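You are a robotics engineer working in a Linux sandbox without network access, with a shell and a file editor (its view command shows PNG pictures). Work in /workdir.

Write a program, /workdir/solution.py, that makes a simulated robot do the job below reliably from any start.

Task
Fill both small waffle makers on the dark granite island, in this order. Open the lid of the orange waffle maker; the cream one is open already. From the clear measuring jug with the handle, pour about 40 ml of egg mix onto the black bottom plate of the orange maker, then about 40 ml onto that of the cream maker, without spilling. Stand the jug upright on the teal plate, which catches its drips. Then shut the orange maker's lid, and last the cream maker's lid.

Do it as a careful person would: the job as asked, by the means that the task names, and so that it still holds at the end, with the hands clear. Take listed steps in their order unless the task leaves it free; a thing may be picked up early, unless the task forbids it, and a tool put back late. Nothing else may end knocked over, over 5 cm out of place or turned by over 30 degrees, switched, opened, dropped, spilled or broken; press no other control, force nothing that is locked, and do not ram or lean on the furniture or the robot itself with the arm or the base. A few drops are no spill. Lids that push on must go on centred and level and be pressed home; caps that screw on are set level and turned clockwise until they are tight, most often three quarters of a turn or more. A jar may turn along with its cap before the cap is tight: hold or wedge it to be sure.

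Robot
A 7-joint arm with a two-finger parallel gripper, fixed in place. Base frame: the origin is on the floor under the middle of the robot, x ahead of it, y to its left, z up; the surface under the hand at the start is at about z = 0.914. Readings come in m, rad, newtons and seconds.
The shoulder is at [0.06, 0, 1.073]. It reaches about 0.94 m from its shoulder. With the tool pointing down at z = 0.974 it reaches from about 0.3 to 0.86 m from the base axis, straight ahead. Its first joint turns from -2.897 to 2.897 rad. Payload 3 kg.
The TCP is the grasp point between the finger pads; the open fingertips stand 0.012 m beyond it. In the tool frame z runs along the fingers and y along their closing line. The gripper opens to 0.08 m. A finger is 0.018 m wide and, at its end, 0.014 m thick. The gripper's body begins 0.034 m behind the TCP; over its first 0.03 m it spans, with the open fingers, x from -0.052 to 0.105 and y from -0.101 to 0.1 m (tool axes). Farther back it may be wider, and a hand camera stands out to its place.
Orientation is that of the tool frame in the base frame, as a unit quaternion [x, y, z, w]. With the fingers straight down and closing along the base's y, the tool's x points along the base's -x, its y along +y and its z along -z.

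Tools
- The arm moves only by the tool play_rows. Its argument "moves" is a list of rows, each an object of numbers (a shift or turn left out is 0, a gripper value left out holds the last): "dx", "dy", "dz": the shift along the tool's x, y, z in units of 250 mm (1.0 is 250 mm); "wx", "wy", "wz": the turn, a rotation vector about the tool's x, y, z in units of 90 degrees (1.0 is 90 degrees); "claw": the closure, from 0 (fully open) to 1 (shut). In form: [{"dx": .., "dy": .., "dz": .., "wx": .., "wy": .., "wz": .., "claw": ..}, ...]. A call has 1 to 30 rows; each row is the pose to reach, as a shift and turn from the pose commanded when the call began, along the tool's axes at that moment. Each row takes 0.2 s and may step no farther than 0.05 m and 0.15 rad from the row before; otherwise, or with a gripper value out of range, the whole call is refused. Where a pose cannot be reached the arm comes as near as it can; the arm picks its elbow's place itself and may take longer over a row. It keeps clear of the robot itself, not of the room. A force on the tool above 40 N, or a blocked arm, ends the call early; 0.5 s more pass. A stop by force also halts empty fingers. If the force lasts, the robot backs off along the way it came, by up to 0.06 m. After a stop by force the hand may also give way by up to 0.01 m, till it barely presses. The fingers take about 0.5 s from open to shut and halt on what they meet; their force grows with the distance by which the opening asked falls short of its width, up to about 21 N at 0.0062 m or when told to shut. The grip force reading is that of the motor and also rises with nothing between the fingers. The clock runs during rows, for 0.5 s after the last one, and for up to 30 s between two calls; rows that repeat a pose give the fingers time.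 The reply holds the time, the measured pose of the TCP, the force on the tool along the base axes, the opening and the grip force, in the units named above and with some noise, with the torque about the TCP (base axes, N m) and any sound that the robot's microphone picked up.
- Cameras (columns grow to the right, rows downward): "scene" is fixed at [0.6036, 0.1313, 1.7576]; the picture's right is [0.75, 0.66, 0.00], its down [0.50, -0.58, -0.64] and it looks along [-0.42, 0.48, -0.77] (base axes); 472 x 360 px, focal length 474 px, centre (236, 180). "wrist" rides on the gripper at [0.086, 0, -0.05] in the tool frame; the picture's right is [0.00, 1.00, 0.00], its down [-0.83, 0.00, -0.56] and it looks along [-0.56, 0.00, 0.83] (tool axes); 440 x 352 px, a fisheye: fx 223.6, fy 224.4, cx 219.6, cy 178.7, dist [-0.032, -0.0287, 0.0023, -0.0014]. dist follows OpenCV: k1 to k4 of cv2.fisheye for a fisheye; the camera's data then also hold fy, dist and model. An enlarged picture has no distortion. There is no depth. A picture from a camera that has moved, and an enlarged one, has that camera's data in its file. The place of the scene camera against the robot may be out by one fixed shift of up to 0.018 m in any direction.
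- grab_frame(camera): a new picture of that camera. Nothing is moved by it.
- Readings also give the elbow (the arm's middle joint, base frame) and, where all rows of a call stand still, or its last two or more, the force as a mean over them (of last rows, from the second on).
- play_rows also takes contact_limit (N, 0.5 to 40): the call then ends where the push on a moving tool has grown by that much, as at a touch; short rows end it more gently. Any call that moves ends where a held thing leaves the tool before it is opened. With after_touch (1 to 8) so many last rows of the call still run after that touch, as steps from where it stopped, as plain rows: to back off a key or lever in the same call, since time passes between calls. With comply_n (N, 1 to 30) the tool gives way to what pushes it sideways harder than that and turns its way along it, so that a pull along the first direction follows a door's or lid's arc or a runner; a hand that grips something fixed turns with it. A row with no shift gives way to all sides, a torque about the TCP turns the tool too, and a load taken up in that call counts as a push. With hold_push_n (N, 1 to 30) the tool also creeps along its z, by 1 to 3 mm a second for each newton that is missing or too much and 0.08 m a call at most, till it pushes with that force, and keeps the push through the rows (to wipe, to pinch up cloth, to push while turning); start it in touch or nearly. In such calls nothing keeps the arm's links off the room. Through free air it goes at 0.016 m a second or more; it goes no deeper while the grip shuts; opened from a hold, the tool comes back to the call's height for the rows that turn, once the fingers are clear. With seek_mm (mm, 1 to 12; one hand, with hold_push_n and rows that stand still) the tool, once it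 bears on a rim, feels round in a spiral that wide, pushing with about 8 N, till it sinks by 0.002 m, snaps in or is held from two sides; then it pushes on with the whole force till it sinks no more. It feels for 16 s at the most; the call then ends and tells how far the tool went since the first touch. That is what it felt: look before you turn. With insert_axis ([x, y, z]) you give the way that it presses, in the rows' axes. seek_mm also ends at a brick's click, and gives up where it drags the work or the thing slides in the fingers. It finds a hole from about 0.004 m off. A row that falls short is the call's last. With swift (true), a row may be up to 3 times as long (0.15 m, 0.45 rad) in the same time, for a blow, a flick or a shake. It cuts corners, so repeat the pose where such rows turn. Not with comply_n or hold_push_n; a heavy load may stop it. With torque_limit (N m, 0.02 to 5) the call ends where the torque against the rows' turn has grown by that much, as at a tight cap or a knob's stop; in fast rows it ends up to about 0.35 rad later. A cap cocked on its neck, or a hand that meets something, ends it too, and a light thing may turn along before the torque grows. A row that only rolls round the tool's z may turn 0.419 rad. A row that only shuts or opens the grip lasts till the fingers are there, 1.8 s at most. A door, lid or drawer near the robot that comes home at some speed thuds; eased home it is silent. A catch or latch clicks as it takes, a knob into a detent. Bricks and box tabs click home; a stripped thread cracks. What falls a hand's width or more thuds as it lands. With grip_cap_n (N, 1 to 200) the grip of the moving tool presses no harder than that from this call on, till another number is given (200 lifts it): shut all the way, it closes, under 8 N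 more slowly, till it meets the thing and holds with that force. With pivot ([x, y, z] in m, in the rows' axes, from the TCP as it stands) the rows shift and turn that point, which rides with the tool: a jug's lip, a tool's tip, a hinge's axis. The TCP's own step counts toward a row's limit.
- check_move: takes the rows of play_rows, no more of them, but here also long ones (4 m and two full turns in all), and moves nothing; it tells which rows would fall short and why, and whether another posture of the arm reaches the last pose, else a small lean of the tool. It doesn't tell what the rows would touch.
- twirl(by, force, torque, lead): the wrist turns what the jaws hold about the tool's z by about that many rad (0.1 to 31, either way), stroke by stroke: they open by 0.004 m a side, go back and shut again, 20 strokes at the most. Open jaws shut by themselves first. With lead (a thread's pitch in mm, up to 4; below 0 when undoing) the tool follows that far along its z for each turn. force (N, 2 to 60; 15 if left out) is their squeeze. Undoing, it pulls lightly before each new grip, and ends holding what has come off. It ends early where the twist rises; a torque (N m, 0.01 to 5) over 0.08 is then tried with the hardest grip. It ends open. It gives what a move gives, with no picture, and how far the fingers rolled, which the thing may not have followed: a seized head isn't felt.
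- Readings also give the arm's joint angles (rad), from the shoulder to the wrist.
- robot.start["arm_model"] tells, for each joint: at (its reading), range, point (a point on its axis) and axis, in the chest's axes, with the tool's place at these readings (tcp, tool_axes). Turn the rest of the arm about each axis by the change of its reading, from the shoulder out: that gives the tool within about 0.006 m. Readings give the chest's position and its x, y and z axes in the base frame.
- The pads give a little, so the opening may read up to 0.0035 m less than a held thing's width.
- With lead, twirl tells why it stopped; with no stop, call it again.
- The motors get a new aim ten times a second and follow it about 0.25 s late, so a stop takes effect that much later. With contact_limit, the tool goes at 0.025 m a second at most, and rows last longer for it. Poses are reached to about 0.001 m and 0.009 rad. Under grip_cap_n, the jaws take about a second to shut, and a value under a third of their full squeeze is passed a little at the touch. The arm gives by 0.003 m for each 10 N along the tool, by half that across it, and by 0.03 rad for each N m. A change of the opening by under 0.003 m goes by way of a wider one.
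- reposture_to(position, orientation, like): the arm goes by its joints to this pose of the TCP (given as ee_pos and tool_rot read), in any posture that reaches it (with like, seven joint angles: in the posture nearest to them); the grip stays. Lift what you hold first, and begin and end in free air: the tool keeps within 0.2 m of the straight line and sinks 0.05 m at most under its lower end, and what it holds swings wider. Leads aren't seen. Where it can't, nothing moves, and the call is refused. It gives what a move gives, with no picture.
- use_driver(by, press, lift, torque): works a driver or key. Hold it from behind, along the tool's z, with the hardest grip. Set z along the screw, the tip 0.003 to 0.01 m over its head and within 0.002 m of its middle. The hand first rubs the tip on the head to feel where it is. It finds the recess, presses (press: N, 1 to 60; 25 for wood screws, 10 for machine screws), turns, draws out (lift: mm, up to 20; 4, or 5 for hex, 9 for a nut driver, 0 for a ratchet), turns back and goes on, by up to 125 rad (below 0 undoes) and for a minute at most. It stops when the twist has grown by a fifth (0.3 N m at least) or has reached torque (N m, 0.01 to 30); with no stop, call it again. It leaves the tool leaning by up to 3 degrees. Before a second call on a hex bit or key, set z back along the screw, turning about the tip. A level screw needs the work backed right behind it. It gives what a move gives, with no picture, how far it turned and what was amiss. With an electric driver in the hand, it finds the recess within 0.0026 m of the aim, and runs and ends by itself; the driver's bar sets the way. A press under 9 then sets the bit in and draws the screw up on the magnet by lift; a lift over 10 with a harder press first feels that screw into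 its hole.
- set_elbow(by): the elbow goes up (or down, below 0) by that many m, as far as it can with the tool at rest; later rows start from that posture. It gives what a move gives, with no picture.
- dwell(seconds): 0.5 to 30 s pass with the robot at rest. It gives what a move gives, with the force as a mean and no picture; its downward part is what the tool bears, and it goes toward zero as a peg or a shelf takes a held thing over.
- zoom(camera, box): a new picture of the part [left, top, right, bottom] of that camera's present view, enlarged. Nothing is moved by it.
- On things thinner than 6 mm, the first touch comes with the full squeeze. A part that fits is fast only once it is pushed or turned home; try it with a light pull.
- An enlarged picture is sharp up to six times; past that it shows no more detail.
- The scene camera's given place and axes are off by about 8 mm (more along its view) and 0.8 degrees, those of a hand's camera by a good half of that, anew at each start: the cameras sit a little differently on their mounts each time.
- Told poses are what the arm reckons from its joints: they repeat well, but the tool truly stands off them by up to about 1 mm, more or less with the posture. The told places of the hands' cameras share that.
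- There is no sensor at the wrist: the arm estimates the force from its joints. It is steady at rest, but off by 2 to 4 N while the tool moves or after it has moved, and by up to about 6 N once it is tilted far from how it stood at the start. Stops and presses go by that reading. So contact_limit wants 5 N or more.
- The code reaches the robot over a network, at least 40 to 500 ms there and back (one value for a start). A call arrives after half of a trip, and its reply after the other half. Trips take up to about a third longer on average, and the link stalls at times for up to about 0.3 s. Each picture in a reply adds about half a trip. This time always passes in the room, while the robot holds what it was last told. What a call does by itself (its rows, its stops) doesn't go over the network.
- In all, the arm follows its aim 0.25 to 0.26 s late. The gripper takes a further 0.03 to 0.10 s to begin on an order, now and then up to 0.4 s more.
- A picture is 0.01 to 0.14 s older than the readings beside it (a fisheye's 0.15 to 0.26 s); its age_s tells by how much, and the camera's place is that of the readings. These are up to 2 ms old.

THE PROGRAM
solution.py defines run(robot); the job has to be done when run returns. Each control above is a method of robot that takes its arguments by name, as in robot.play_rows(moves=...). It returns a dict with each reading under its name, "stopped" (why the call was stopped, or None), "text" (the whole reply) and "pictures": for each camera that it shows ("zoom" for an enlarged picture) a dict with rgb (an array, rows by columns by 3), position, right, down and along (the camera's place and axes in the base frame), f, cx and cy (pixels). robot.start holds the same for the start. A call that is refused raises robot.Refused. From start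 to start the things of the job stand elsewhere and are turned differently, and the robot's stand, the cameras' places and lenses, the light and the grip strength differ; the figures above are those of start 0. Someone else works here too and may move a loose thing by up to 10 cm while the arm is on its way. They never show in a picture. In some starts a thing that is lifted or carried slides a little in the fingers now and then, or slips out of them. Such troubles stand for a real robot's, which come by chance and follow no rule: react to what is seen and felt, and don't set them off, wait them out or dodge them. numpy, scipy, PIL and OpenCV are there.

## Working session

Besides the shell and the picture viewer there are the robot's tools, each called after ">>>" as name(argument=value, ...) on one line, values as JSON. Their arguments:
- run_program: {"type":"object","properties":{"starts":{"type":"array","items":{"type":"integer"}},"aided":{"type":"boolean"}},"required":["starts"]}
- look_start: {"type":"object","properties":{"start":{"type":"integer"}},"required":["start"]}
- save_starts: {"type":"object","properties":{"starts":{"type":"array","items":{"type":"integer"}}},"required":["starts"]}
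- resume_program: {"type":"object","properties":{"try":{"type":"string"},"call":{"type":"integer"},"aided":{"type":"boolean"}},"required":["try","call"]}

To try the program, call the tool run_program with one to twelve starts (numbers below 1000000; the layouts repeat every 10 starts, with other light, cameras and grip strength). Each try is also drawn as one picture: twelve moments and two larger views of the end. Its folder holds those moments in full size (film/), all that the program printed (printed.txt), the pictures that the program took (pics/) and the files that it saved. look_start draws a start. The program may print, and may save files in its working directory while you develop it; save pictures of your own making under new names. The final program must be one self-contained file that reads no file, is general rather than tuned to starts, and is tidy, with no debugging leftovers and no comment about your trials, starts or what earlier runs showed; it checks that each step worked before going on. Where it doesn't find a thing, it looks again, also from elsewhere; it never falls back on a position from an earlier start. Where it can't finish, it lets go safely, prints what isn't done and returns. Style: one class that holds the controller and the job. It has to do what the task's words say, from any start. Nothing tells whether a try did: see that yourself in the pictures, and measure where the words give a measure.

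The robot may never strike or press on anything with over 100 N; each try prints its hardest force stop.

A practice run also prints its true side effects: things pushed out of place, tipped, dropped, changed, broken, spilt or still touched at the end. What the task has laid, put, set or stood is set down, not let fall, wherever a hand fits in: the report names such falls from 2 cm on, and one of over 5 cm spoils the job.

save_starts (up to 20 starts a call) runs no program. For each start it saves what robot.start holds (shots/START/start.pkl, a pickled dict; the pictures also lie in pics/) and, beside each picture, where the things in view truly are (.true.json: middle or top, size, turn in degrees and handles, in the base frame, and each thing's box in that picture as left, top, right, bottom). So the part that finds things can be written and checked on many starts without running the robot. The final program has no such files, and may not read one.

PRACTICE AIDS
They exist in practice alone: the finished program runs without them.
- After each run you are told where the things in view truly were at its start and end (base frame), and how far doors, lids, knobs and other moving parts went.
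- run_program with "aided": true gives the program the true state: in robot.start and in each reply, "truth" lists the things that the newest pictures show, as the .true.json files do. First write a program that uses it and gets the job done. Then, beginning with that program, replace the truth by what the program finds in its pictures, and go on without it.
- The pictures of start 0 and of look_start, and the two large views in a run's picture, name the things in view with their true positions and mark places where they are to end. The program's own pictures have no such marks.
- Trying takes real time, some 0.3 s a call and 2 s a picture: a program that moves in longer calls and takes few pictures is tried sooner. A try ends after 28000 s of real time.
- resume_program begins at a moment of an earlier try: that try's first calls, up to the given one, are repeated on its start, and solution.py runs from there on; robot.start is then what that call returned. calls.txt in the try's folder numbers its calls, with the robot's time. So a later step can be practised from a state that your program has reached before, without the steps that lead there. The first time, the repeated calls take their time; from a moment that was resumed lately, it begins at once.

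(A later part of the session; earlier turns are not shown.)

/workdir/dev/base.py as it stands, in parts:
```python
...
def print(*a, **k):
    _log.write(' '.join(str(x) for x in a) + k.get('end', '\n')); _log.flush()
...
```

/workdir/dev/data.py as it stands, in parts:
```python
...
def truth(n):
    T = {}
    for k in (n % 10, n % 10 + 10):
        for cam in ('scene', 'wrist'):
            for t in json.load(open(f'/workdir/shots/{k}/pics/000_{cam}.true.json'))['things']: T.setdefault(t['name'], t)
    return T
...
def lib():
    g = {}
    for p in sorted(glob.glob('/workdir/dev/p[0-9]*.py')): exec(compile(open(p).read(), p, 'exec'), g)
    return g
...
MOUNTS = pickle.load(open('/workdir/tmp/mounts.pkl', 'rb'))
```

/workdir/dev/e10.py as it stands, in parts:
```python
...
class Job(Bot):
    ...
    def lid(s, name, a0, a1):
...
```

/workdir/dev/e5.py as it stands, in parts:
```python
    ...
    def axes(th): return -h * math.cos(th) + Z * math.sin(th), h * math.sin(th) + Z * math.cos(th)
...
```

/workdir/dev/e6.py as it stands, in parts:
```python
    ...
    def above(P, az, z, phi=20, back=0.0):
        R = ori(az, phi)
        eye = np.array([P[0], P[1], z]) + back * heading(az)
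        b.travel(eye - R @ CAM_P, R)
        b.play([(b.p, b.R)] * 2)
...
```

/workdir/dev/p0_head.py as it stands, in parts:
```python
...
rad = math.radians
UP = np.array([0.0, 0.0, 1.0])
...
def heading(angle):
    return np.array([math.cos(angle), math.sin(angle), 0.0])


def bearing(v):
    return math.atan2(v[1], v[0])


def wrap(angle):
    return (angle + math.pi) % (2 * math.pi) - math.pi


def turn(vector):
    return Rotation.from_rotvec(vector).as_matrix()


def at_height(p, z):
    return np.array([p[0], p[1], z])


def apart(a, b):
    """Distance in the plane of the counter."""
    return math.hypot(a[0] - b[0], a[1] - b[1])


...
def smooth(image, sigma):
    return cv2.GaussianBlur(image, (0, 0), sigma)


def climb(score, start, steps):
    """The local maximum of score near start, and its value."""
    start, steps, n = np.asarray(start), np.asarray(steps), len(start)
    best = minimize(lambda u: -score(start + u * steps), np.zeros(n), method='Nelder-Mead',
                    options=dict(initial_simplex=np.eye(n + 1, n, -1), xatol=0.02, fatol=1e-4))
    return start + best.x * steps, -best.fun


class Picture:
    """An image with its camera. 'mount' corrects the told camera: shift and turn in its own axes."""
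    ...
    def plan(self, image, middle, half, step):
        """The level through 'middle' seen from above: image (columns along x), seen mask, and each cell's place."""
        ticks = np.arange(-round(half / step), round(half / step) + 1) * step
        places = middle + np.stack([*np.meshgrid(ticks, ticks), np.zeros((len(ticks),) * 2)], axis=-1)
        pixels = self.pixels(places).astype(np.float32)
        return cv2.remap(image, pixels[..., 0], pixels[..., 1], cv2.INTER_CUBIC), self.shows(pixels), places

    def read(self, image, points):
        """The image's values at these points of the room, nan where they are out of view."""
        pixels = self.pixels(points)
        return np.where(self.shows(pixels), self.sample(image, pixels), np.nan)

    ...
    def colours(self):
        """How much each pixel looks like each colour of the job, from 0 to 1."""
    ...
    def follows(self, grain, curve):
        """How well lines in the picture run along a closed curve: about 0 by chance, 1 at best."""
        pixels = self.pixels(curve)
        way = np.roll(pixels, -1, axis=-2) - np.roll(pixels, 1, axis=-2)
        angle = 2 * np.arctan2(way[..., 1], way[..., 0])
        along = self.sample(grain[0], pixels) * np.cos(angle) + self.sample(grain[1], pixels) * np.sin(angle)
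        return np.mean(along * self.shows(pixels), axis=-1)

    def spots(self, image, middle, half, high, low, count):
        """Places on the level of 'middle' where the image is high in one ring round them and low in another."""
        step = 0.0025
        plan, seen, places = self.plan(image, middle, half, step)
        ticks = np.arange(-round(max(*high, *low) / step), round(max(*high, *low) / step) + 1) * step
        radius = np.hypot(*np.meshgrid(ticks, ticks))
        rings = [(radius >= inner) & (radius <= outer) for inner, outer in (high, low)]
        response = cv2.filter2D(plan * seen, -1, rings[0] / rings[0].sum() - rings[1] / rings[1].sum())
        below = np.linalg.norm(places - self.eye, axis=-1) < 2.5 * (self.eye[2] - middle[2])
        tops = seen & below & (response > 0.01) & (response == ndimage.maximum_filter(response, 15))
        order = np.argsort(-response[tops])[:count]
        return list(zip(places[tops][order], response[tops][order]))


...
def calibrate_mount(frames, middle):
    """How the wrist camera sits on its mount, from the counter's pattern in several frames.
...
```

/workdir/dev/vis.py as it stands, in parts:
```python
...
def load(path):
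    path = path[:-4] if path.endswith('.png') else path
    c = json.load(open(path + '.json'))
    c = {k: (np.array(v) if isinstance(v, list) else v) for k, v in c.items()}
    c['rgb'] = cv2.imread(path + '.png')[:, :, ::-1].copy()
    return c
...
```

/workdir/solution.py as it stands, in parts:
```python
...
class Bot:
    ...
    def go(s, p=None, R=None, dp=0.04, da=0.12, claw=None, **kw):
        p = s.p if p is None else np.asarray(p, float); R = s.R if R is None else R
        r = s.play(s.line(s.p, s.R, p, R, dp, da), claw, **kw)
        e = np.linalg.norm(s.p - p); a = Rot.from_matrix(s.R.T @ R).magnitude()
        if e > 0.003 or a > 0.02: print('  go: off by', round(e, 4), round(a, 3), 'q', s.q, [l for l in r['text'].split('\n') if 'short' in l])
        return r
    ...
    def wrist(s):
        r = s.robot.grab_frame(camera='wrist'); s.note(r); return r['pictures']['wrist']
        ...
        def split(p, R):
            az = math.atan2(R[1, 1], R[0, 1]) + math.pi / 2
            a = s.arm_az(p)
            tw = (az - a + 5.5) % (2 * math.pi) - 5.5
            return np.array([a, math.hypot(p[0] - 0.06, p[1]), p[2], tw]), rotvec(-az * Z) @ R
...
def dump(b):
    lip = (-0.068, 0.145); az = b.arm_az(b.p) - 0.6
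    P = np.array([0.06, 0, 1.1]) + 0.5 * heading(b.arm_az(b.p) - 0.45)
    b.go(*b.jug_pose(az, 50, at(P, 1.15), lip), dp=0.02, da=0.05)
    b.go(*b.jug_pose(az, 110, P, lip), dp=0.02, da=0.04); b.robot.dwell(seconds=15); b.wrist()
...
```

View /workdir/tmp/a.png

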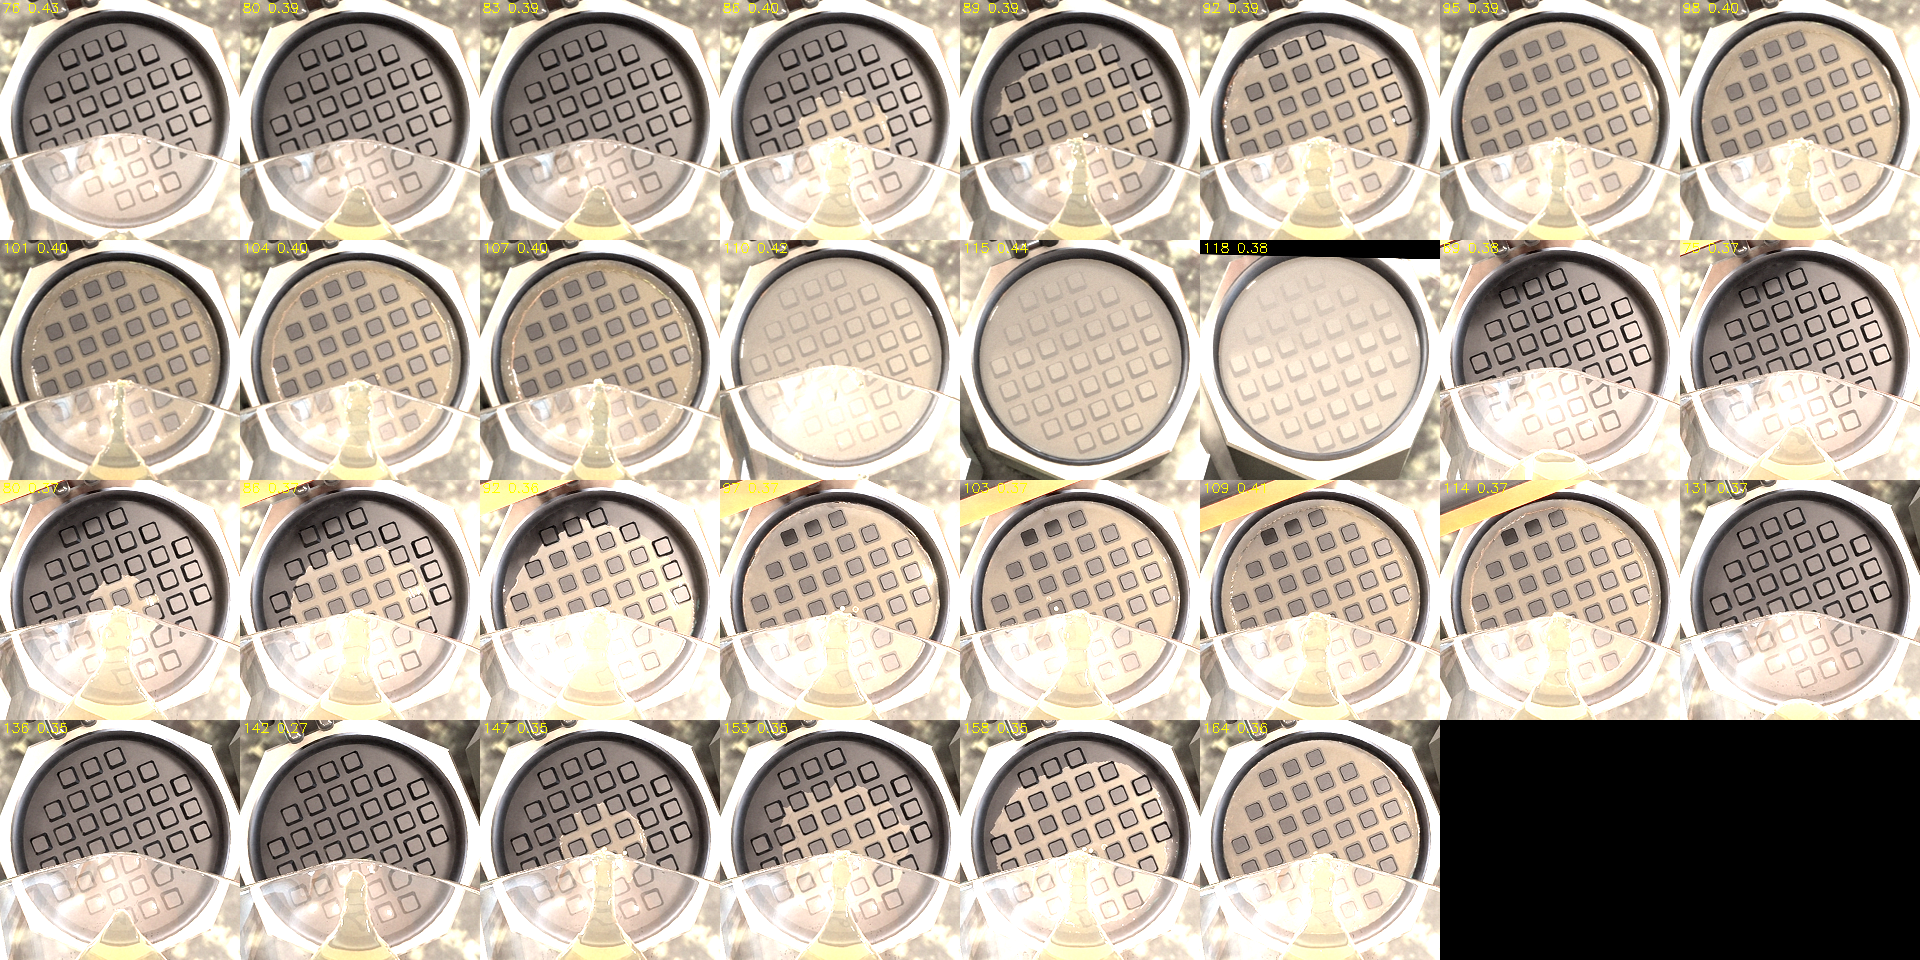

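```bash
cd /workdir; cat > dev/p1_makers.py <<'E'


# A waffle maker: the middle of its black plate's edge, the bearing of its handle, the opening of its lid.
Maker = namedtuple('Maker', 'middle front lid')
SHUT, OPEN = 0.0, rad(102)
HINGE = np.array([-0.0745, 0, 0.002])
LID_RINGS = [(0.0588, 0.004), (0.0597, 0.022), (0.050, 0.032)]
LID_LEGS, LID_LEGS_WIDTH = np.array([0.069, 0, 0.016]), 0.05
IRON_EDGE, IRON_WALL, IRON_TOP, IRON_FLOOR = 0.053, 0.0497, 0.964, 0.956


def circle(middle, radius, angles=np.radians(np.arange(0, 360, 4))):
    return middle + np.stack([radius * np.cos(angles), radius * np.sin(angles), 0 * angles], axis=-1)


def octagon(middle, apothem, front, per_side=9):
    angles = (np.arange(8 * per_side) / per_side - 0.5) * math.pi / 4
    return circle(middle, apothem / np.cos((angles + math.pi / 8) % (math.pi / 4) - math.pi / 8), angles + front)


def on_lid(maker, points):
    """Where points of the lid stand. They are given for the shut lid, from the maker's middle, with x to its front."""
    swung = HINGE + (np.asarray(points) - HINGE) @ turn([0, -maker.lid, 0]).T
    return maker.middle + swung @ turn(maker.front * UP).T


def lid_outline(picture, colour, maker):
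    """How well the lid's outline bounds its colour in the picture, from 0 to 1."""
    rays = on_lid(maker, np.concatenate([octagon(z * UP, apothem, 0, 1) for apothem, z in LID_RINGS])) - picture.eye
    sight = rays.mean(axis=0)
    corners = rays * (sight @ sight) / (rays @ sight)[:, None]
    across = np.linalg.svd(sight[None])[2][1:]
    hull = corners[cv2.convexHull((corners @ across.T).astype(np.float32), returnPoints=False)[:, 0]]
    sides = np.roll(hull, -1, axis=0) - hull
    outward = np.cross(sides, sight)
    outward *= (np.sign(np.sum(outward * (hull - sight), axis=1)) / np.linalg.norm(outward, axis=1))[:, None]
    edge = picture.eye + hull + np.linspace(0.1, 0.9, 6)[:, None, None] * sides
    gaps = np.array([0.0005, 0.0012, 0.002, 0.003])[:, None, None, None] * outward
    step = picture.read(picture.colours[colour], edge - gaps) - picture.read(picture.colours[colour], edge + gaps)
    return np.average(np.nan_to_num(step).mean(axis=(0, 1)), weights=np.linalg.norm(sides, axis=1))


def fit_lid(picture, colour, maker):
    """The maker near the given one whose lid fits the picture best, and how well it fits."""
    def placed(v):
        return Maker(at_height(v, IRON_TOP), v[2], maker.lid)

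    best, score = climb(lambda v: lid_outline(picture, colour, placed(v)),
                        [*maker.middle[:2], maker.front], [0.002, 0.002, 0.04])
    return placed(best), score


def find_shut_maker(picture, colour, near, within):
    """A shut maker seen from above. The vents on its lid lie toward the hinge."""
    image = picture.colours[colour]
    vents = [[x, y, 0.032] for x in np.arange(-0.036, -0.004, 0.001) for y in np.arange(-0.03, 0.031, 0.005)]
    for spot in picture.spots(image, at_height(near, 0.99), within, (0, 0.055), (0.065, 0.08), 0.3)[:3]:
        maker, score = max((fit_lid(picture, colour, Maker(spot, rad(front), SHUT)) for front in (0, 15, 30)),
                           key=lambda fit: fit[1])
        if score > 0.45:
            turned = [maker._replace(front=wrap(maker.front + k * math.pi / 4)) for k in range(8)]
            return min(turned, key=lambda m: np.nanmean(picture.read(image, on_lid(m, vents))))
    return None


def fit_iron(picture, near):
    """The middle of a black waffle plate close to 'near', by its edge against the grey base, or None."""
    def contrast(v):
        centre = at_height(v, IRON_TOP)
        step = (picture.read(picture.shade, circle(centre, IRON_EDGE + gap))
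                - picture.read(picture.shade, circle(centre, IRON_EDGE - gap)))
        return np.mean(np.clip(np.nan_to_num(step), -0.5, 0.5))

    middle = near[:2]
    for gap in (0.002, 0.001):
        middle, score = climb(contrast, middle, [gap, gap])
    return at_height(middle, IRON_TOP) if score > 0.13 else None


def find_open_maker(picture, colour, near, within):
    """An open maker seen from above: a black plate in a grey octagon, with a lid of this colour standing behind it."""
    image = np.minimum(picture.shade, math.log(150))
    grain = picture.grain(1.2)
    turns = np.radians(np.arange(0, 45, 0.25))
    for spot in picture.spots(image, at_height(near, IRON_TOP), within, (0.054, 0.058), (0.044, 0.052), 0.05)[:10]:
        middle = fit_iron(picture, spot)
        if middle is None:
            continue
        side = max(turns, key=lambda front: picture.follows(grain, octagon(middle, 0.0575, front)))
        maker = max((Maker(middle, wrap(side + k * math.pi / 4), OPEN) for k in range(8)),
                    key=lambda m: lid_outline(picture, colour, m))
        fitted, score = fit_lid(picture, colour, maker)
        if score > 0.25 and apart(fitted.middle, middle) < 0.02:
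            return maker
    return None


def yellowness(picture, middle, side):
    """The hue of the half of a waffle plate that lies toward the bearing 'side', cell by cell."""
    image, seen, places = picture.plan(smooth(picture.rgb, 1.5), at_height(middle, IRON_FLOOR), 0.043, 0.001)
    offsets = places - at_height(middle, IRON_FLOOR)
    cells = image[seen & (np.linalg.norm(offsets, axis=-1) < 0.043) & (offsets @ heading(side) > 0)]
    return (cells[:, 1] - cells[:, 2]) / (cells[:, 1] + 10)


def read_volume(picture, middle):
    """The ml at rest on a waffle plate, from how much of its dark far wall stands above the liquid."""
    arc = bearing(middle - picture.eye) + np.radians(np.arange(-70, 71, 1.0))
    image = smooth(picture.grey, 0.7)

    def edge_height(radius, heights, sign):
        def step(z):
            inner, outer = (picture.read(image, circle(at_height(middle, z), radius + gap, arc)) for gap in (-4e-4, 4e-4))
            return np.nanmean(np.clip(sign * (outer - inner) / np.nanmedian(inner + outer), -0.4, 0.4))

        return max(heights, key=step)

    top = edge_height(IRON_EDGE, IRON_TOP + np.arange(-0.003, 0.003, 5e-5), 1)
    level = edge_height(IRON_WALL, top + np.arange(-0.009, 0.001, 5e-5), -1)
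    return (IRON_TOP - IRON_FLOOR - (top - level)) * math.pi * IRON_WALL ** 2 * 1e6
E
python3 - <<'E'
s=open('/workdir/dev/p0_head.py').read()
s=s.replace('''high, low, count):
        """Places on the level of 'middle' where the image is high in one ring round them and low in another."""''','''high, low, least):
        """Places on the level of 'middle' where the image is higher in one ring round them than in another, best first."""''')
s=s.replace("(response > 0.01)","(response > least)")
s=s.replace('''        order = np.argsort(-response[tops])[:count]
        return list(zip(places[tops][order], response[tops][order]))''','''        return places[tops][np.argsort(-response[tops])]''')
open('/workdir/dev/p0_head.py','w').write(s)
E
cat > dev/p2_jug.py <<'E'


Plate = namedtuple('Plate', 'middle')
PLATE_RADIUS, PLATE_RIM, PLATE_FLOOR = 0.0995, 0.934, 0.920


def find_plate(picture, near, within):
    """The teal plate, which may be partly hidden."""
    image = picture.colours['teal']

    def bounded(v):
        centre = at_height(v, PLATE_RIM)
        return np.mean([np.nan_to_num(picture.read(image, circle(centre, PLATE_RADIUS - gap))
                                      - picture.read(image, circle(centre, PLATE_RADIUS + gap)))
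                        for gap in (0.001, 0.0025, 0.005, 0.008)])

    for spot in picture.spots(image, at_height(near, PLATE_RIM), within, (0.05, 0.095), (0.105, 0.12), 0.25)[:2]:
        middle, score = climb(bounded, spot[:2], [0.005, 0.005])
        if score > 0.3:
            return Plate(at_height(middle, PLATE_FLOOR))
    return None


# The standing jug: the middle of its foot and the bearing of its handle.
# Its points are given from that middle, with x toward the handle.
Jug = namedtuple('Jug', 'middle handle')
PINCH, LIP, TOE = np.array([0.091, 0, 0.118]), np.array([-0.069, 0, 0.144]), np.array([-0.049, 0, 0])
RIM_RADIUS, HANDLE_WIDTH, EGG_DEPTH = 0.058, 0.022, 0.02
FROM_SPOUT = np.radians(np.arange(-180, 180, 3))
RIM = circle(LIP[2] * UP, RIM_RADIUS + 0.012 * np.exp(-(FROM_SPOUT / 0.3) ** 2), FROM_SPOUT + math.pi)


def yolk_spots(picture, near, within):
    """Where a jug may stand, on the level of 'near', by the yellow specks of the egg mix."""
    spots = picture.spots(picture.colours['yolk'], near + EGG_DEPTH * UP, within, (0, 0.022), (0.04, 0.06), 0.02)
    return [spot - EGG_DEPTH * UP for spot in spots[:3]]


def fit_jug(picture, near):
    """An upright jug within 3 cm of 'near', by its rim, or None. The spout tells how it is turned."""
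    def rim(v):
        return at_height(v, near[2]) + RIM @ turn(v[2] * UP).T

    coarse, fine = picture.grain(2.5), picture.grain(1.3)
    _, _, places = picture.plan(picture.grey, near, 0.03, 0.002)
    places = places.reshape(-1, 1, 3)
    places = places[np.argsort(-picture.follows(coarse, circle(places + LIP[2] * UP, RIM_RADIUS)))[:25]]
    starts = []
    for handle in np.radians(np.arange(0, 360, 6)):
        scores = picture.follows(coarse, places + RIM @ turn(handle * UP).T)
        starts.append((scores.max(), [*places[scores.argmax(), 0, :2], handle]))
    best, score = max((climb(lambda v: picture.follows(fine, rim(v)), start, [0.001, 0.001, 0.05])
                       for _, start in sorted(starts, reverse=True)[:8]), key=lambda fit: fit[1])
    return Jug(at_height(best, near[2]), wrap(best[2])) if score > 0.33 else None


class Hold(namedtuple('Hold', 'swing out up')):
    """The jug in the fingers: its tilt when they point straight down, and the place of the pinch on it."""

    def in_tool(self, points):
        c, s = math.cos(self.swing), math.sin(self.swing)
        return (points - [self.out, 0, self.up]) @ np.array([[-c, 0, -s], [0, 1, 0], [s, 0, -c]])


def fit_hold(picture, position, axes, expected, leeway):
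    """The hold within 'leeway' rad of the expected one, by the jug's rim, or None."""
    def rim(hold):
        return position + Hold(*hold).in_tool(RIM) @ axes.T

    coarse, fine = picture.grain(3.5), picture.grain(1.6)
    slides = np.arange(-0.012, 0.013, 0.002)
    holds = [(expected.swing + swing, expected.out + out, expected.up + up)
             for swing in np.arange(-leeway, leeway, rad(1.5)) for out in slides for up in slides]
    scores = picture.follows(coarse, np.array([rim(hold)[::2] for hold in holds]))
    best, score = max((climb(lambda v: picture.follows(fine, rim(v)), holds[k], [0.015, 0.001, 0.001])
                       for k in np.argsort(-scores)[:5]), key=lambda fit: fit[1])
    return Hold(*best) if score > 0.33 else None
E
cat > tmp/t_lev2.py <<'E'
import sys; sys.path.insert(0,'dev')
from data import *
L=lib(); globals().update({k:v for k,v in L.items() if k[0]!='_'})
def true_maker(n,name,lid=0):
    T=truth(n); l=T[name+' waffle maker lid']; f=math.radians(T[name+' waffle maker']['yaw'])
    return Maker(at_height(np.array(l['pivot'])+0.0745*heading(f),0.964),f,lid)
def err(a,b): return None if a is None else np.r_[(a.middle-b.middle)[:2]@turn(b.front*UP)[:2,:2]*1e3,math.degrees(wrap(a.front-b.front))].round(1)
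if __name__=='__main__':
  for run,n in (('022_start5',5),('023_start5',5),('014_start0',0)):
    dry=None
    for f in sorted(glob.glob(f'runs/{run}/pics/*_zoom.png')):
        c=load(f)
        if c['position'][2]>1.5: continue
        P=Picture(c,MOUNTS[n]); k=int(f[-12:-9]); m=true_maker(n,'orange' if k<125 else 'cream')
        mid=fit_iron(P,m.middle); y=yellowness(P,mid,m.front+math.pi-0.4)
        if dry is None or k==131: dry=np.median(y)
        print(run,k,'y',np.percentile(y,[5,50,70,95]).round(3),'wet',np.mean(y>dry+0.04).round(2),'V',round(read_volume(P,mid),1))
E
python3 tmp/t_lev2.py
```

```text
022_start5 76 y [0.031 0.043 0.046 0.054] wet 0.0 V 2.7
022_start5 80 y [0.032 0.044 0.048 0.056] wet 0.0 V 6.6
022_start5 83 y [0.032 0.044 0.048 0.056] wet 0.0 V 7.4
022_start5 86 y [0.033 0.046 0.051 0.112] wet 0.1 V 7.0
022_start5 89 y [0.036 0.065 0.095 0.121] wet 0.4 V 3.9
022_start5 92 y [0.042 0.095 0.11  0.131] wet 0.59 V 15.1
022_start5 95 y [0.044 0.101 0.118 0.14 ] wet 0.62 V 25.6
022_start5 98 y [0.043 0.101 0.118 0.14 ] wet 0.62 V 39.6
022_start5 101 y [0.042 0.105 0.122 0.146] wet 0.63 V 41.1
022_start5 104 y [0.044 0.104 0.122 0.145] wet 0.63 V 40.0
022_start5 107 y [0.043 0.103 0.121 0.145] wet 0.62 V 47.3
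022_start5 110 y [0.076 0.088 0.093 0.104] wet 0.77 V 57.8
022_start5 115 y [0.07  0.083 0.087 0.095] wet 0.5 V 43.8
022_start5 118 y [0.064 0.074 0.077 0.084] wet 0.06 V 36.5
023_start5 76 y [0.031 0.043 0.047 0.055] wet 0.0 V 5.8
023_start5 80 y [0.032 0.046 0.052 0.119] wet 0.12 V 7.0
023_start5 83 y [0.037 0.077 0.1   0.124] wet 0.46 V 9.7
023_start5 86 y [0.042 0.097 0.114 0.133] wet 0.6 V 18.2
023_start5 89 y [0.043 0.104 0.121 0.142] wet 0.62 V 27.2
023_start5 92 y [0.043 0.105 0.121 0.141] wet 0.63 V 32.2
023_start5 95 y [0.043 0.104 0.121 0.142] wet 0.62 V 37.6
023_start5 98 y [0.076 0.088 0.092 0.102] wet 0.72 V 41.9
023_start5 103 y [0.072 0.081 0.084 0.092] wet 0.35 V 28.3
023_start5 107 y [0.064 0.073 0.077 0.083] wet 0.05 V 22.1
014_start0 69 y [0.025 0.042 0.045 0.052] wet 0.0 V -7.8
014_start0 75 y [0.024 0.042 0.046 0.053] wet 0.0 V 5.0
014_start0 80 y [0.025 0.043 0.047 0.085] wet 0.05 V -1.9
014_start0 86 y [0.032 0.051 0.078 0.124] wet 0.28 V -7.8
014_start0 92 y [0.037 0.078 0.101 0.132] wet 0.48 V -7.8
014_start0 97 y [0.041 0.092 0.113 0.139] wet 0.57 V 16.7
014_start0 103 y [0.042 0.092 0.113 0.138] wet 0.57 V 15.5
014_start0 109 y [0.041 0.092 0.113 0.14 ] wet 0.57 V 15.1
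014_start0 114 y [0.042 0.092 0.113 0.14 ] wet 0.57 V 6.2
014_start0 131 y [0.021 0.037 0.04  0.047] wet 0.0 V 43.5
014_start0 136 y [0.021 0.037 0.04  0.048] wet 0.0 V -7.8
014_start0 142 y [0.021 0.037 0.04  0.049] wet 0.0 V -7.8
014_start0 147 y [0.024 0.039 0.044 0.103] wet 0.12 V -7.8
014_start0 153 y [0.028 0.044 0.07  0.105] wet 0.28 V -7.8
014_start0 158 y [0.032 0.079 0.097 0.115] wet 0.52 V -7.8
014_start0 164 y [0.036 0.094 0.11  0.129] wet 0.61 V -7.8
```

```bash
cd /workdir; cat > dev/p3_job.py <<'E'


SHOULDER = np.array([0.06, 0.0, 0.0])
TWIST_RANGE = (-5.2, 0.5)
CAMERA_SLANT = rad(34)
TRIES = 4
PORTION, ML_PER_RAD = 40.0, 14 / rad(1)
CARRY_TILT, READ_TILT, POUR_TILTS = rad(50), rad(60), (rad(62), rad(84))


def arm_bearing(point):
    return bearing(point - SHOULDER)


def round_base(angle, radius, z):
    return at_height(SHOULDER + radius * heading(angle), z)


def hand(side, lean):
    """Tool axes with the camera toward the bearing 'side' and the fingers leaning that way from plumb."""
    x = heading(side) * math.cos(lean) + UP * math.sin(lean)
    z = heading(side) * math.sin(lean) - UP * math.cos(lean)
    return np.column_stack([x, np.cross(z, x), z])


def side_of(axes):
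    return bearing(axes[:, 1]) + math.pi / 2


def twist_for(side, position):
    """The turn of the hand against the arm that comes nearest to this camera side within the wrist's range."""
    centre = np.mean(TWIST_RANGE)
    return np.clip(centre + wrap(side - arm_bearing(position) - centre), *TWIST_RANGE)


class Trouble(Exception):
    """A step did not go as planned."""


class WaffleJob:
    """The robot's controller and the job."""

    def __init__(self, robot):
        self.robot = robot
        self.claw = 0.0
        self.mount = np.zeros(6)
        self.hub = None
        self.places = {}
        self.hold = None
        self.last_pour_tilt = None
        self.note(robot.start)
        self.first_frame = robot.start['pictures']['wrist']
        camera = Picture(self.first_frame)
        self.camera_place = self.axes.T @ (camera.eye - self.position)
        self.camera_axes = self.axes.T @ camera.axes

    # Moving

    def note(self, reply):
        self.position = np.array(reply['ee_pos'], float)
        self.axes = Rotation.from_quat(reply['tool_rot']).as_matrix()
        self.wrist_angle = reply['joint angles'][6]
        self.gap = reply['finger_gap']
        return reply

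    def play(self, poses, **options):
        """Lead the tool through these poses, one a row."""
        for first in range(0, len(poses), 22):
            rows = []
            for position, axes in poses[first:first + 22]:
                shift = self.axes.T @ (position - self.position) / 0.25
                spin = Rotation.from_matrix(self.axes.T @ axes).as_rotvec() / (math.pi / 2)
                rows.append(dict(zip(('dx', 'dy', 'dz', 'wx', 'wy', 'wz', 'claw'), map(float, [*shift, *spin, self.claw]))))
            try:
                reply = self.note(self.robot.play_rows(moves=rows, **options))
            except self.robot.Refused as refusal:
                raise Trouble(f'a move was refused: {refusal}') from None
            if reply['stopped']:
                raise Trouble(f'a move was stopped: {reply["stopped"]}')
            if np.linalg.norm(self.position - position) > 0.009 or Rotation.from_matrix(self.axes.T @ axes).magnitude() > 0.07:
                raise Trouble('the arm fell short of a pose')

    def move(self, position, axes=None, stride=0.04, spin=0.12, **options):
        """A straight move, in rows of at most 'stride' m and 'spin' rad."""
        shift = position - self.position
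        rotation = np.zeros(3) if axes is None else Rotation.from_matrix(axes @ self.axes.T).as_rotvec()
        count = math.ceil(max(np.linalg.norm(shift) / stride, np.linalg.norm(rotation) / spin, 1))
        self.play([(self.position + part * shift, turn(part * rotation) @ self.axes)
                   for part in np.arange(1, count + 1) / count], **options)

    def travel(self, position, axes, stride=0.04, spin=0.12):
        """A move round the base, the hand turning the way its wrist allows; then the elbow is raised again."""
        twist = -math.pi - self.wrist_angle
        twist += wrap(side_of(self.axes) - arm_bearing(self.position) - twist)
        start = np.array([arm_bearing(self.position), apart(self.position, SHOULDER), self.position[2], twist])
        goal = np.array([arm_bearing(position), apart(position, SHOULDER), position[2], twist_for(side_of(axes), position)])
        upright, upright_goal = (turn(-side_of(a) * UP) @ a for a in (self.axes, axes))
        lean = Rotation.from_matrix(upright_goal @ upright.T).as_rotvec()
        way = goal - start
        length = np.linalg.norm(way[:3] * [max(start[1], goal[1]), 1, 1])
        count = math.ceil(max(length / stride, math.hypot(way[0] + way[3], np.linalg.norm(lean)) / spin, 1))
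        poses = []
        for part in np.arange(1, count + 1) / count:
            now = start + part * way
            poses.append((round_base(*now[:3]), turn((now[0] + now[3]) * UP) @ turn(part * lean) @ upright))
        self.play(poses)
        self.raise_elbow()

    def raise_elbow(self):
        try:
            self.note(self.robot.set_elbow(by=0.2))
        except self.robot.Refused:
            pass

    def grip(self, claw, **options):
        self.claw = claw
        self.play([(self.position, self.axes)], **options)
        self.wait(0.5)

    def wait(self, seconds):
        self.note(self.robot.dwell(seconds=seconds))

    def rise_to(self, z, stride=0.04):
        if self.position[2] < z - 0.005:
            self.move(at_height(self.position, z), stride=stride)

    def swing_to_hub(self, z, **pace):
        """To the free place in front of the makers, without turning the wrist."""
        self.travel(at_height(self.hub, z), turn((arm_bearing(self.hub) - arm_bearing(self.position)) * UP) @ self.axes, **pace)

    def let_go(self, claw):
        """Open the fingers and draw them back."""
        self.grip(claw)
        self.hold = None
        self.move(self.position - 0.05 * self.axes[:, 2], stride=0.02)

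    # Looking

    def photo(self, camera='wrist'):
        self.wait(0.5)
        return Picture(self.robot.grab_frame(camera=camera)['pictures'][camera], self.mount if camera == 'wrist' else None)

    def zoom(self, points):
        """An enlarged wrist picture that holds these points."""
        right, down, along = (self.axes @ self.camera_axes).T
        camera = Picture({**self.first_frame, 'position': self.position + self.axes @ self.camera_place,
                          'right': right, 'down': down, 'along': along}, self.mount)
        pixels = camera.pixels(points)
        centre, half = (pixels.min(axis=0) + pixels.max(axis=0)) / 2, max(np.ptp(pixels, axis=0).max() / 2, 20)
        centre = np.clip(centre, 10, camera.size - 10)
        box = [*np.maximum(centre - half, 0), *np.minimum(centre + half, camera.size)]
        return Picture(self.robot.zoom(camera='wrist', box=[int(round(v)) for v in box])['pictures']['zoom'], self.mount)

    def look_at(self, point, side=None, back=None, height=1.36):
        """A picture of a point from above, the camera standing 'back' from it toward the bearing 'side'."""
        side = bearing(self.hub - point) if side is None else side
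        back = max(0.15, apart(point, self.hub) - 0.1) if back is None else back
        eye = at_height(point + back * heading(side), height)
        axes = hand(side, CAMERA_SLANT - math.atan2(back, height - point[2]))
        self.rise_to(1.19)
        try:
            self.travel(eye - axes @ self.camera_place, axes)
        except Trouble:
            if self.position[2] < 1.18:
                raise
        return self.photo()

    def locate(self, name, finder):
        """Look for a thing where it was last seen, then from another side, then all along the counter."""
        last = self.places.get(name, at_height(self.hub, COUNTER))
        sweep = [round_base(angle, 0.55, COUNTER) for angle in arm_bearing(self.hub) + np.array([0, 0.6, -0.6, 1.2, -1.2])
                 if abs(angle) < rad(115)]
        for point, aside in [(last, 0), (last, 0.7), (last, -0.7), *((point, 0) for point in sweep)]:
            found = finder(self.look_at(point, bearing(self.hub - point) + aside), point)
            if found and apart(found.middle, point) > 0.12:
                found = finder(self.look_at(found.middle), found.middle)
            if found:
                self.places[name] = found.middle
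                return found
        raise Trouble(f'the {name} was not found')

    def locate_maker(self, colour):
        return self.locate(f'{colour} maker', lambda picture, near: (find_open_maker(picture, colour, near, 0.35)
                                                                     or find_shut_maker(picture, colour, near, 0.35)))

    def locate_jug(self):
        def finder(picture, near):
            near = at_height(near, self.places.get('jug', COUNTER * UP)[2])
            for spot in [*yolk_spots(picture, near, 0.35), near]:
                jug = self.jug_at(spot)
                if jug:
                    return jug
            return None

        return self.locate('jug', finder)

    def jug_at(self, spot):
        return fit_jug(self.zoom(circle(spot + LIP[2] * UP, 0.11)), spot)

    def survey(self):
        """Find the working area, and learn how the wrist camera sits."""
        if arm_bearing(self.position) > rad(90):
            # The robot's own mast is in the way of a straight rise on this side.
            self.move(round_base(rad(80), min(apart(self.position, SHOULDER), 0.39), self.position[2]))
        self.rise_to(1.33)
        for angle in np.radians([45, 0, 80, -45, -90, -135]):
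            pictures = [self.photo('scene'), self.photo()]
            spots = [spot for picture in pictures
                     for spot in picture.spots(picture.colours['orange'], 0.99 * UP, 1.0, (0, 0.05), (0.075, 0.09), 0.45)
                     if 0.3 < apart(spot, SHOULDER) < 0.9]
            if spots:
                break
            self.travel(round_base(angle, 0.42, 1.33), hand(angle + math.pi, 0))
        else:
            raise Trouble('the orange maker was not found')
        orange = spots[0]
        outward = arm_bearing(orange)
        self.hub = round_base(outward + 0.1, 0.42, 1.33)
        self.swing_to_hub(1.33)
        middle = at_height(self.hub + (apart(orange, SHOULDER) - 0.42) * heading(outward + 0.4), COUNTER)
        for height in (1.29, 1.33):
            frames = [self.look_at(middle, outward + twist, back, height).data
                      for twist, back in ((-math.pi, 0.12), (-math.pi / 2, 0), (0, -0.03))]
            self.mount, agreeing = calibrate_mount(frames, middle)
            if agreeing > 40:
                break
        self.places = {'orange maker': orange, 'cream maker': middle, 'teal plate': middle}
        for picture in [self.photo('scene'), *(Picture(frame, self.mount) for frame in frames)]:
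            cream, plate = find_open_maker(picture, 'cream', middle, 0.4), find_plate(picture, middle, 0.6)
            self.places.update({name: thing.middle for name, thing in (('cream maker', cream), ('teal plate', plate)) if thing})
            for spot in yolk_spots(picture, middle, 0.6)[:1]:
                if apart(spot, SHOULDER) < 0.8:
                    self.places.setdefault('jug', spot)

    # Lids

    def set_lid(self, colour, goal):
        """Open or shut a lid until a look from above shows it so."""
        for attempt in range(TRIES + 1):
            maker = self.locate_maker(colour)
            if maker.lid == goal:
                return
            if attempt < TRIES:
                try:
                    self.swing_lid(colour, maker, goal)
                except Trouble as trouble:
                    print(f'Trying the {colour} lid again: {trouble}')
                    self.let_go(0.0)
        raise Trouble(f'the {colour} lid does not follow')

    def swing_lid(self, colour, maker, goal):
        """Pinch the lid's handle across its legs, lightly so that it can turn in the fingers, and lead it round."""
        def pose(angle):
            axes = hand(maker.front, rad(-30) + 0.18 * angle)
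            return on_lid(maker._replace(lid=angle), LID_LEGS) - axes @ [-0.002, 0, 0.009], axes

        position, axes = pose(maker.lid)
        self.grip(0.0)
        self.travel(position - (0.08 if maker.lid == SHUT else 0.05) * axes[:, 2], axes)
        seen, score = fit_lid(self.photo(), colour, maker)
        if score < 0.25 or apart(seen.middle, maker.middle) > 0.009:
            raise Trouble('the maker is no longer where it was')
        self.move(position, axes, stride=0.01, contact_limit=15)
        self.grip(1.0, grip_cap_n=5)
        if abs(self.gap - LID_LEGS_WIDTH) > 0.006:
            raise Trouble('the fingers missed the handle')
        angles = np.linspace(maker.lid, np.clip(goal, rad(3), rad(97)), 22)
        self.play([pose(angle) for angle in angles[1:]])
        self.let_go(0.0)

    # The jug

    def take_jug(self):
        """Pick the jug up and bring it into the hold for pouring."""
        for _ in range(TRIES):
            jug = self.locate_jug()
            try:
                self.lift_jug(jug)
                break
            except Trouble as trouble:
                print(f'Trying the jug again: {trouble}')
                if self.holds_jug():
                    raise
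                self.let_go(0.3)
                self.rise_to(1.19)
                self.swing_to_hub(1.25)
        else:
            raise Trouble('the jug could not be lifted')
        self.let_jug_swing()

    def holds_jug(self):
        return self.claw == 1.0 and self.hold is not None and abs(self.gap - HANDLE_WIDTH) < 0.005

    def lift_jug(self, jug):
        """Pinch the top corner of the handle from above, with the camera over the jug, and lift."""
        def pose():
            pinch = jug.middle + turn(jug.handle * UP) @ PINCH
            return pinch, hand(arm_bearing(pinch) + twist_for(jug.handle + math.pi, pinch), 0)

        self.claw = 0.3
        pinch, axes = pose()
        self.travel(at_height(self.hub, 1.24), turn((arm_bearing(self.hub) - arm_bearing(pinch)) * UP) @ axes)
        self.travel(pinch + 0.15 * UP + 0.06 * axes[:, 0], axes)
        self.wait(0.5)
        seen = self.jug_at(jug.middle)
        if not seen or abs(wrap(seen.handle - jug.handle)) > 0.3:
            raise Trouble('the jug is no longer where it was')
        jug = seen
        pinch, axes = pose()
        self.move(pinch + 0.06 * UP, axes)
        self.move(pinch, axes, stride=0.01, contact_limit=12)
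        self.grip(1.0, grip_cap_n=200)
        self.hold = Hold(0.0, PINCH[0], PINCH[2])
        if not self.holds_jug():
            raise Trouble('the fingers missed the handle')
        self.rise_to(pinch[2] + 0.06, stride=0.005)
        self.rise_to(pinch[2] + 0.15, stride=0.015)
        if not self.holds_jug():
            raise Trouble('the jug slipped out')

    def let_jug_swing(self):
        """Lean the hand back while the jug hangs in an eased grip, so that the camera looks over its spout."""
        self.swing_to_hub(1.19, stride=0.02, spin=0.08)
        side, lean = arm_bearing(self.hub) - 1.3, rad(45)
        self.travel(self.position, hand(side, 0), spin=0.08)
        self.grip(1.0, grip_cap_n=20)
        self.hold = Hold(rad(62), PINCH[0], PINCH[2] + 0.004)
        while True:
            self.move(self.position, hand(side, lean), spin=0.05)
            self.hold = self.see_hold(rad(24))
            if self.hold.swing > rad(76) or lean > rad(80):
                break
            lean += max(0.7 * (rad(80) - self.hold.swing), rad(4))
        self.grip(1.0, grip_cap_n=200)
        self.move(self.position, hand(side, self.hold.swing - CARRY_TILT), spin=0.05)

    def see_hold(self, leeway):
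        """How the jug sits in the fingers now."""
        if not self.holds_jug():
            raise Trouble('the jug left the fingers')
        for nudge in (0.01, -0.01, 0):
            self.wait(0.5)
            rims = [self.hold._replace(swing=self.hold.swing + change).in_tool(RIM * [1.15, 1.15, 1]) for change in (-leeway, leeway)]
            hold = fit_hold(self.zoom(self.position + np.concatenate(rims) @ self.axes.T), self.position, self.axes, self.hold, leeway)
            if hold:
                return hold
            self.move(self.position + abs(nudge) * UP + 2 * nudge * self.axes[:, 1], stride=0.01)
        raise Trouble('the jug cannot be seen in the hand')

    def jug_has_slid(self):
        """Look at the held jug; if it has slid in the fingers, go on from how it sits now."""
        hold = self.see_hold(rad(9))
        sights = [h.in_tool(RIM) - self.camera_place for h in (hold, self.hold)]
        sights = [sight / np.linalg.norm(sight, axis=1, keepdims=True) for sight in sights]
        if np.linalg.norm(sights[0] - sights[1], axis=1).mean() < 0.012:
            return False
        self.hold = hold
        return True

    def jug_pose(self, point, place, side, tilt):
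        """The tool's pose that brings this point of the held jug to 'place', spout toward 'side'."""
        axes = hand(side, self.hold.swing - tilt)
        return place - axes @ self.hold.in_tool(point), axes

    def jug_tilt(self):
        return self.hold.swing - math.atan2(self.axes[2, 0], -self.axes[2, 2])

    # Pouring

    def spout_pose(self, maker, tilt, back, above=0.0):
        """The lip 'back' from the plate's middle, as low as the jug's foot allows over the things beside it."""
        side = maker.front + math.pi - 0.4
        foot_drop = LIP[2] * math.cos(tilt) - (TOE[0] - LIP[0]) * math.sin(tilt)
        return self.jug_pose(LIP, maker.middle - back * heading(side) + (max(0.037, foot_drop + 0.008) + above) * UP, side, tilt)

    def approach(self, colour, maker):
        """Bring the jug before an open maker. Returns the maker as it stands now and a close picture of its plate."""
        for back, above in ((0.07, 0.06), (0.16, 0.1), (0.07, 0.06), (0.2, 0.14), (0.07, 0.06)):
            self.rise_to(self.spout_pose(maker, CARRY_TILT, back, above)[0][2], stride=0.02)
            self.travel(*self.spout_pose(maker, CARRY_TILT, back, above), stride=0.02, spin=0.06)
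            seen = find_open_maker(self.photo(), colour, maker.middle, 0.2)
            if seen and apart(seen.middle, maker.middle) < 0.02:
                self.jug_has_slid()
                self.move(*self.spout_pose(seen, READ_TILT, 0.07), stride=0.015, spin=0.04)
                return seen
            maker = seen or maker
        raise Trouble(f'the open {colour} maker was not found')

    def see_iron(self, maker):
        """A close picture of the maker's plate and the plate's middle in it."""
        picture = self.zoom(circle(maker.middle, 0.07))
        middle = fit_iron(picture, maker.middle)
        if middle is None or apart(middle, maker.middle) > 0.01:
            raise Trouble('the maker is no longer where it was')
        return picture, middle

    def tip_to(self, maker, tilt):
        self.move(*self.spout_pose(maker, tilt, 0.012), stride=0.008, spin=0.015)

    def cover_plate(self, maker):
        """Tip the jug little by little until the egg mix has spread over the plate. Returns the tilt that did it."""
        side = maker.front + math.pi - 0.4
        tilt = self.last_pour_tilt - rad(4) if self.last_pour_tilt else POUR_TILTS[0]
        self.tip_to(maker, tilt)
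        dry = np.percentile(yellowness(*self.see_iron(maker), side), 35)
        wet = 0.0
        while wet < 0.45:
            tilt = self.jug_tilt() + rad(0.5 if wet > 0.03 or tilt > rad(66) else 1.5)
            if tilt > POUR_TILTS[1]:
                raise Trouble('no egg mix comes out')
            self.tip_to(maker, tilt)
            self.wait(1.0)
            wet = np.mean(yellowness(*self.see_iron(maker), side) > dry + 0.04)
        return self.jug_tilt()

    def measure(self, maker):
        """Stop the flow, draw the jug aside and read the level on the plate."""
        self.move(*self.spout_pose(maker, READ_TILT, 0.012), stride=0.01, spin=0.04)
        self.wait(1.5)
        self.move(*self.spout_pose(maker, READ_TILT, 0.07), stride=0.015)
        self.wait(1.0)
        return read_volume(*self.see_iron(maker))

    def fill(self, colour):
        maker = self.approach(colour, self.makers[colour])
        self.jug_has_slid()
        tilt = self.cover_plate(maker)
        volume = self.measure(maker)
        for _ in range(10):
            if volume > PORTION - 2.5:
                break
            if self.jug_has_slid():
                tilt -= rad(1)
            tilt += 0.7 * (PORTION - volume) / ML_PER_RAD
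            self.tip_to(maker, tilt - rad(2))
            self.tip_to(maker, tilt)
            tilt = self.jug_tilt()
            self.wait(4.0)
            volume = self.measure(maker)
        self.last_pour_tilt = tilt
        print(f'The {colour} maker holds about {volume:.0f} ml.')
        self.move(*self.spout_pose(maker, CARRY_TILT, 0.07, 0.06), stride=0.015, spin=0.04)

    # Setting down

    def stand_jug(self, place, side):
        """Set the jug on its toe, roll it upright as the handle turns in the fingers, and let go."""
        toe, tilt = place - TOE[0] * heading(side), rad(35)
        self.move(*self.jug_pose(TOE, toe + 0.08 * UP, side, tilt), stride=0.02, spin=0.05)
        self.move(*self.jug_pose(TOE, toe + 0.03 * UP, side, tilt), stride=0.01)
        self.jug_has_slid()
        self.move(*self.jug_pose(TOE, toe + 0.01 * UP, side, tilt), stride=0.005)
        self.move(*self.jug_pose(TOE, toe, side, tilt), stride=0.002)
        self.play([(self.jug_pose(TOE, toe, side, now)[0], hand(side, self.hold.swing - tilt - 0.3 * (tilt - now)))
                   for now in np.linspace(tilt, 0, 21)[1:]])
        self.let_go(0.2)
        self.places['jug'] = place

    def park_jug(self):
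        place = self.places['teal plate']
        for back in (0.2, 0.2, 0.28, 0.2):
            side = arm_bearing(place)
            self.travel(*self.jug_pose(TOE, at_height(place - back * heading(side), 1.03), side, rad(40)), stride=0.02, spin=0.06)
            plate = find_plate(self.photo(), place, 0.3)
            if plate and apart(plate.middle, place) < 0.04:
                break
            place = plate.middle if plate else place
        else:
            raise Trouble('the teal plate was not found')
        self.places['teal plate'] = plate.middle
        self.stand_jug(plate.middle, side)

    def run(self):
        self.survey()
        self.set_lid('orange', OPEN)
        self.makers = {colour: self.locate_maker(colour) for colour in ('orange', 'cream')}
        self.take_jug()
        self.fill('orange')
        self.fill('cream')
        self.park_jug()
        self.set_lid('orange', SHUT)
        self.set_lid('cream', SHUT)


def run(robot):
    WaffleJob(robot).run()
E
cat > dev/debug.py <<'E'


# ---- development wrapper ----
import traceback, pickle, time as _time
np.set_printoptions(precision=4, suppress=True, linewidth=170)
_log = open('log.txt', 'w')
_print = print
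def log(*a):
    _log.write(' '.join(str(x) for x in a) + '\n'); _log.flush()
def print(*a):
    _print(*a); log('PRINT', *a)
TRUTH = {}; NOW = dict(t=0, n=0)
class Spy:
    def __init__(s, robot):
        s.r = robot; s.start = robot.start; s.Refused = robot.Refused
        for t in robot.start.get('truth', []): TRUTH[t['name']] = t
    def __getattr__(s, name):
        def call(**k):
            NOW['n'] += 1
            r = getattr(s.r, name)(**k); NOW['t'] = r.get('time', NOW['t']); NOW['q'] = r.get('joint angles', NOW.get('q')); NOW['f'] = r.get('ft_force', NOW.get('f'))
            for t in r.get('truth', []): TRUTH[t['name']] = t
            if r.get('stopped'): log('   STOP', name, r['stopped'])
            if 'short by' in r.get('text', ''): log('   SHORT', [l for l in r['text'].split('\n') if 'short by' in l], NOW['q'])
            return r
        return call
def fmt(x):
    if isinstance(x, Maker): return f'Maker({x.middle[0]:.4f},{x.middle[1]:.4f},{math.degrees(x.front):.1f},lid {math.degrees(x.lid):.0f})'
    if isinstance(x, Jug): return f'Jug({x.middle[0]:.4f},{x.middle[1]:.4f},{math.degrees(x.handle):.1f})'
    if isinstance(x, Plate): return f'Plate({x.middle[0]:.4f},{x.middle[1]:.4f})'
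    if isinstance(x, Hold): return f'Hold({math.degrees(x.swing):.1f},{x.out:.4f},{x.up:.4f})'
    if isinstance(x, (float, np.floating)): return f'{x:.3f}'
    if isinstance(x, (tuple, list)): return '(' + ' '.join(fmt(v) for v in x) + ')'
    if isinstance(x, (Picture, WaffleJob)) or callable(x): return '.'
    return str(x)
def traced(f, name, extra=None, before=False):
    def g(*a, **k):
        if before: log(f'[{NOW["n"]} {NOW["t"]:.0f}s] > {name}', fmt(a))
        try: r = f(*a, **k)
        except Trouble as e:
            log(f'[{NOW["n"]}] {name} TROUBLE', e); raise
        if not before: log(f'[{NOW["n"]} {NOW["t"]:.0f}s] {name}', fmt(r), extra(a, r) if extra else '')
        return r
    return g
def true_hold(job):
    j = TRUTH.get('measuring jug')
    if not j: return ''
    t = math.atan2(job.axes[2, 0], -job.axes[2, 2]) + rad(j['tilt'])
    er = np.array([-math.cos(t), 0, -math.sin(t)]); ez = np.array([math.sin(t), 0, -math.cos(t)])
    foot = job.axes.T @ (np.array(j['centre']) - job.position) - 0.0145 * er - 0.0725 * ez
    return 'true ' + fmt(Hold(t, -foot @ er, -foot @ ez))
def install():
    G = globals()
    for n in ('calibrate_mount', 'read_volume', 'fit_jug', 'find_plate'): G[n] = traced(G[n], n)
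    for n in ('locate',): setattr(WaffleJob, n, traced(getattr(WaffleJob, n), n, lambda a, r: a[1]))
    for n in ('approach',): setattr(WaffleJob, n, traced(getattr(WaffleJob, n), n))
    WaffleJob.see_hold = traced(WaffleJob.see_hold, 'hold', lambda a, r: true_hold(a[0]))
    hs = WaffleJob.jug_has_slid
    def slid(s):
        r = hs(s)
        if r: log('   SLID')
        return r
    WaffleJob.jug_has_slid = slid
    tt = WaffleJob.tip_to
    def tip(s, m, t):
        tt(s, m, t); log(f'   tip [{NOW["n"]} {NOW["t"]:.1f}s] {math.degrees(t):.2f} -> {math.degrees(s.jug_tilt()):.2f}')
    WaffleJob.tip_to = tip
    yl = yellowness
    def yel(*a):
        y = yl(*a); log('      y', np.percentile(y, [5, 35, 50, 70, 95]).round(3)); return y
    G['yellowness'] = yel
    for n in ('survey', 'set_lid', 'swing_lid', 'take_jug', 'lift_jug', 'let_jug_swing', 'fill', 'park_jug', 'stand_jug'):
        f = getattr(WaffleJob, n)
        def h(s, *a, f=f, n=n):
            pickle.dump({k: v for k, v in s.__dict__.items() if k != 'robot'}, open(f'state_{NOW["n"]}_{n}.pkl', 'wb')) if 0 else 0
            if n in ('take_jug', 'fill', 'park_jug', 'set_lid'):
                log('STATE', NOW['n'], repr(dict(mount=s.mount.round(5).tolist(), hub=s.hub.round(4).tolist(), places={k: v.round(4).tolist() for k, v in s.places.items()}, hold=s.hold and [round(float(v), 4) for v in s.hold])))
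            return f(s, *a)
        setattr(WaffleJob, n, traced(h, n, before=True))
_run = run
def run(robot):
    install(); t0 = _time.process_time()
    try: (globals().get('experiment') or _run)(Spy(robot))
    except Exception:
        log(traceback.format_exc()); _print('EXC', traceback.format_exc()[-300:])
    log('END', NOW['n'], 'calls', NOW['t'], 's; cpu', round(_time.process_time() - t0))
E
cat > dev/build.sh <<'E'
#!/bin/sh
# build.sh [extra files]: no arguments = final program
cd /workdir; cat dev/p[0-9]*.py "$@" > solution.py; python3 -m py_compile solution.py && rm -rf __pycache__
E
chmod +x dev/build.sh; dev/build.sh dev/debug.py
```

```text
(no output)
```

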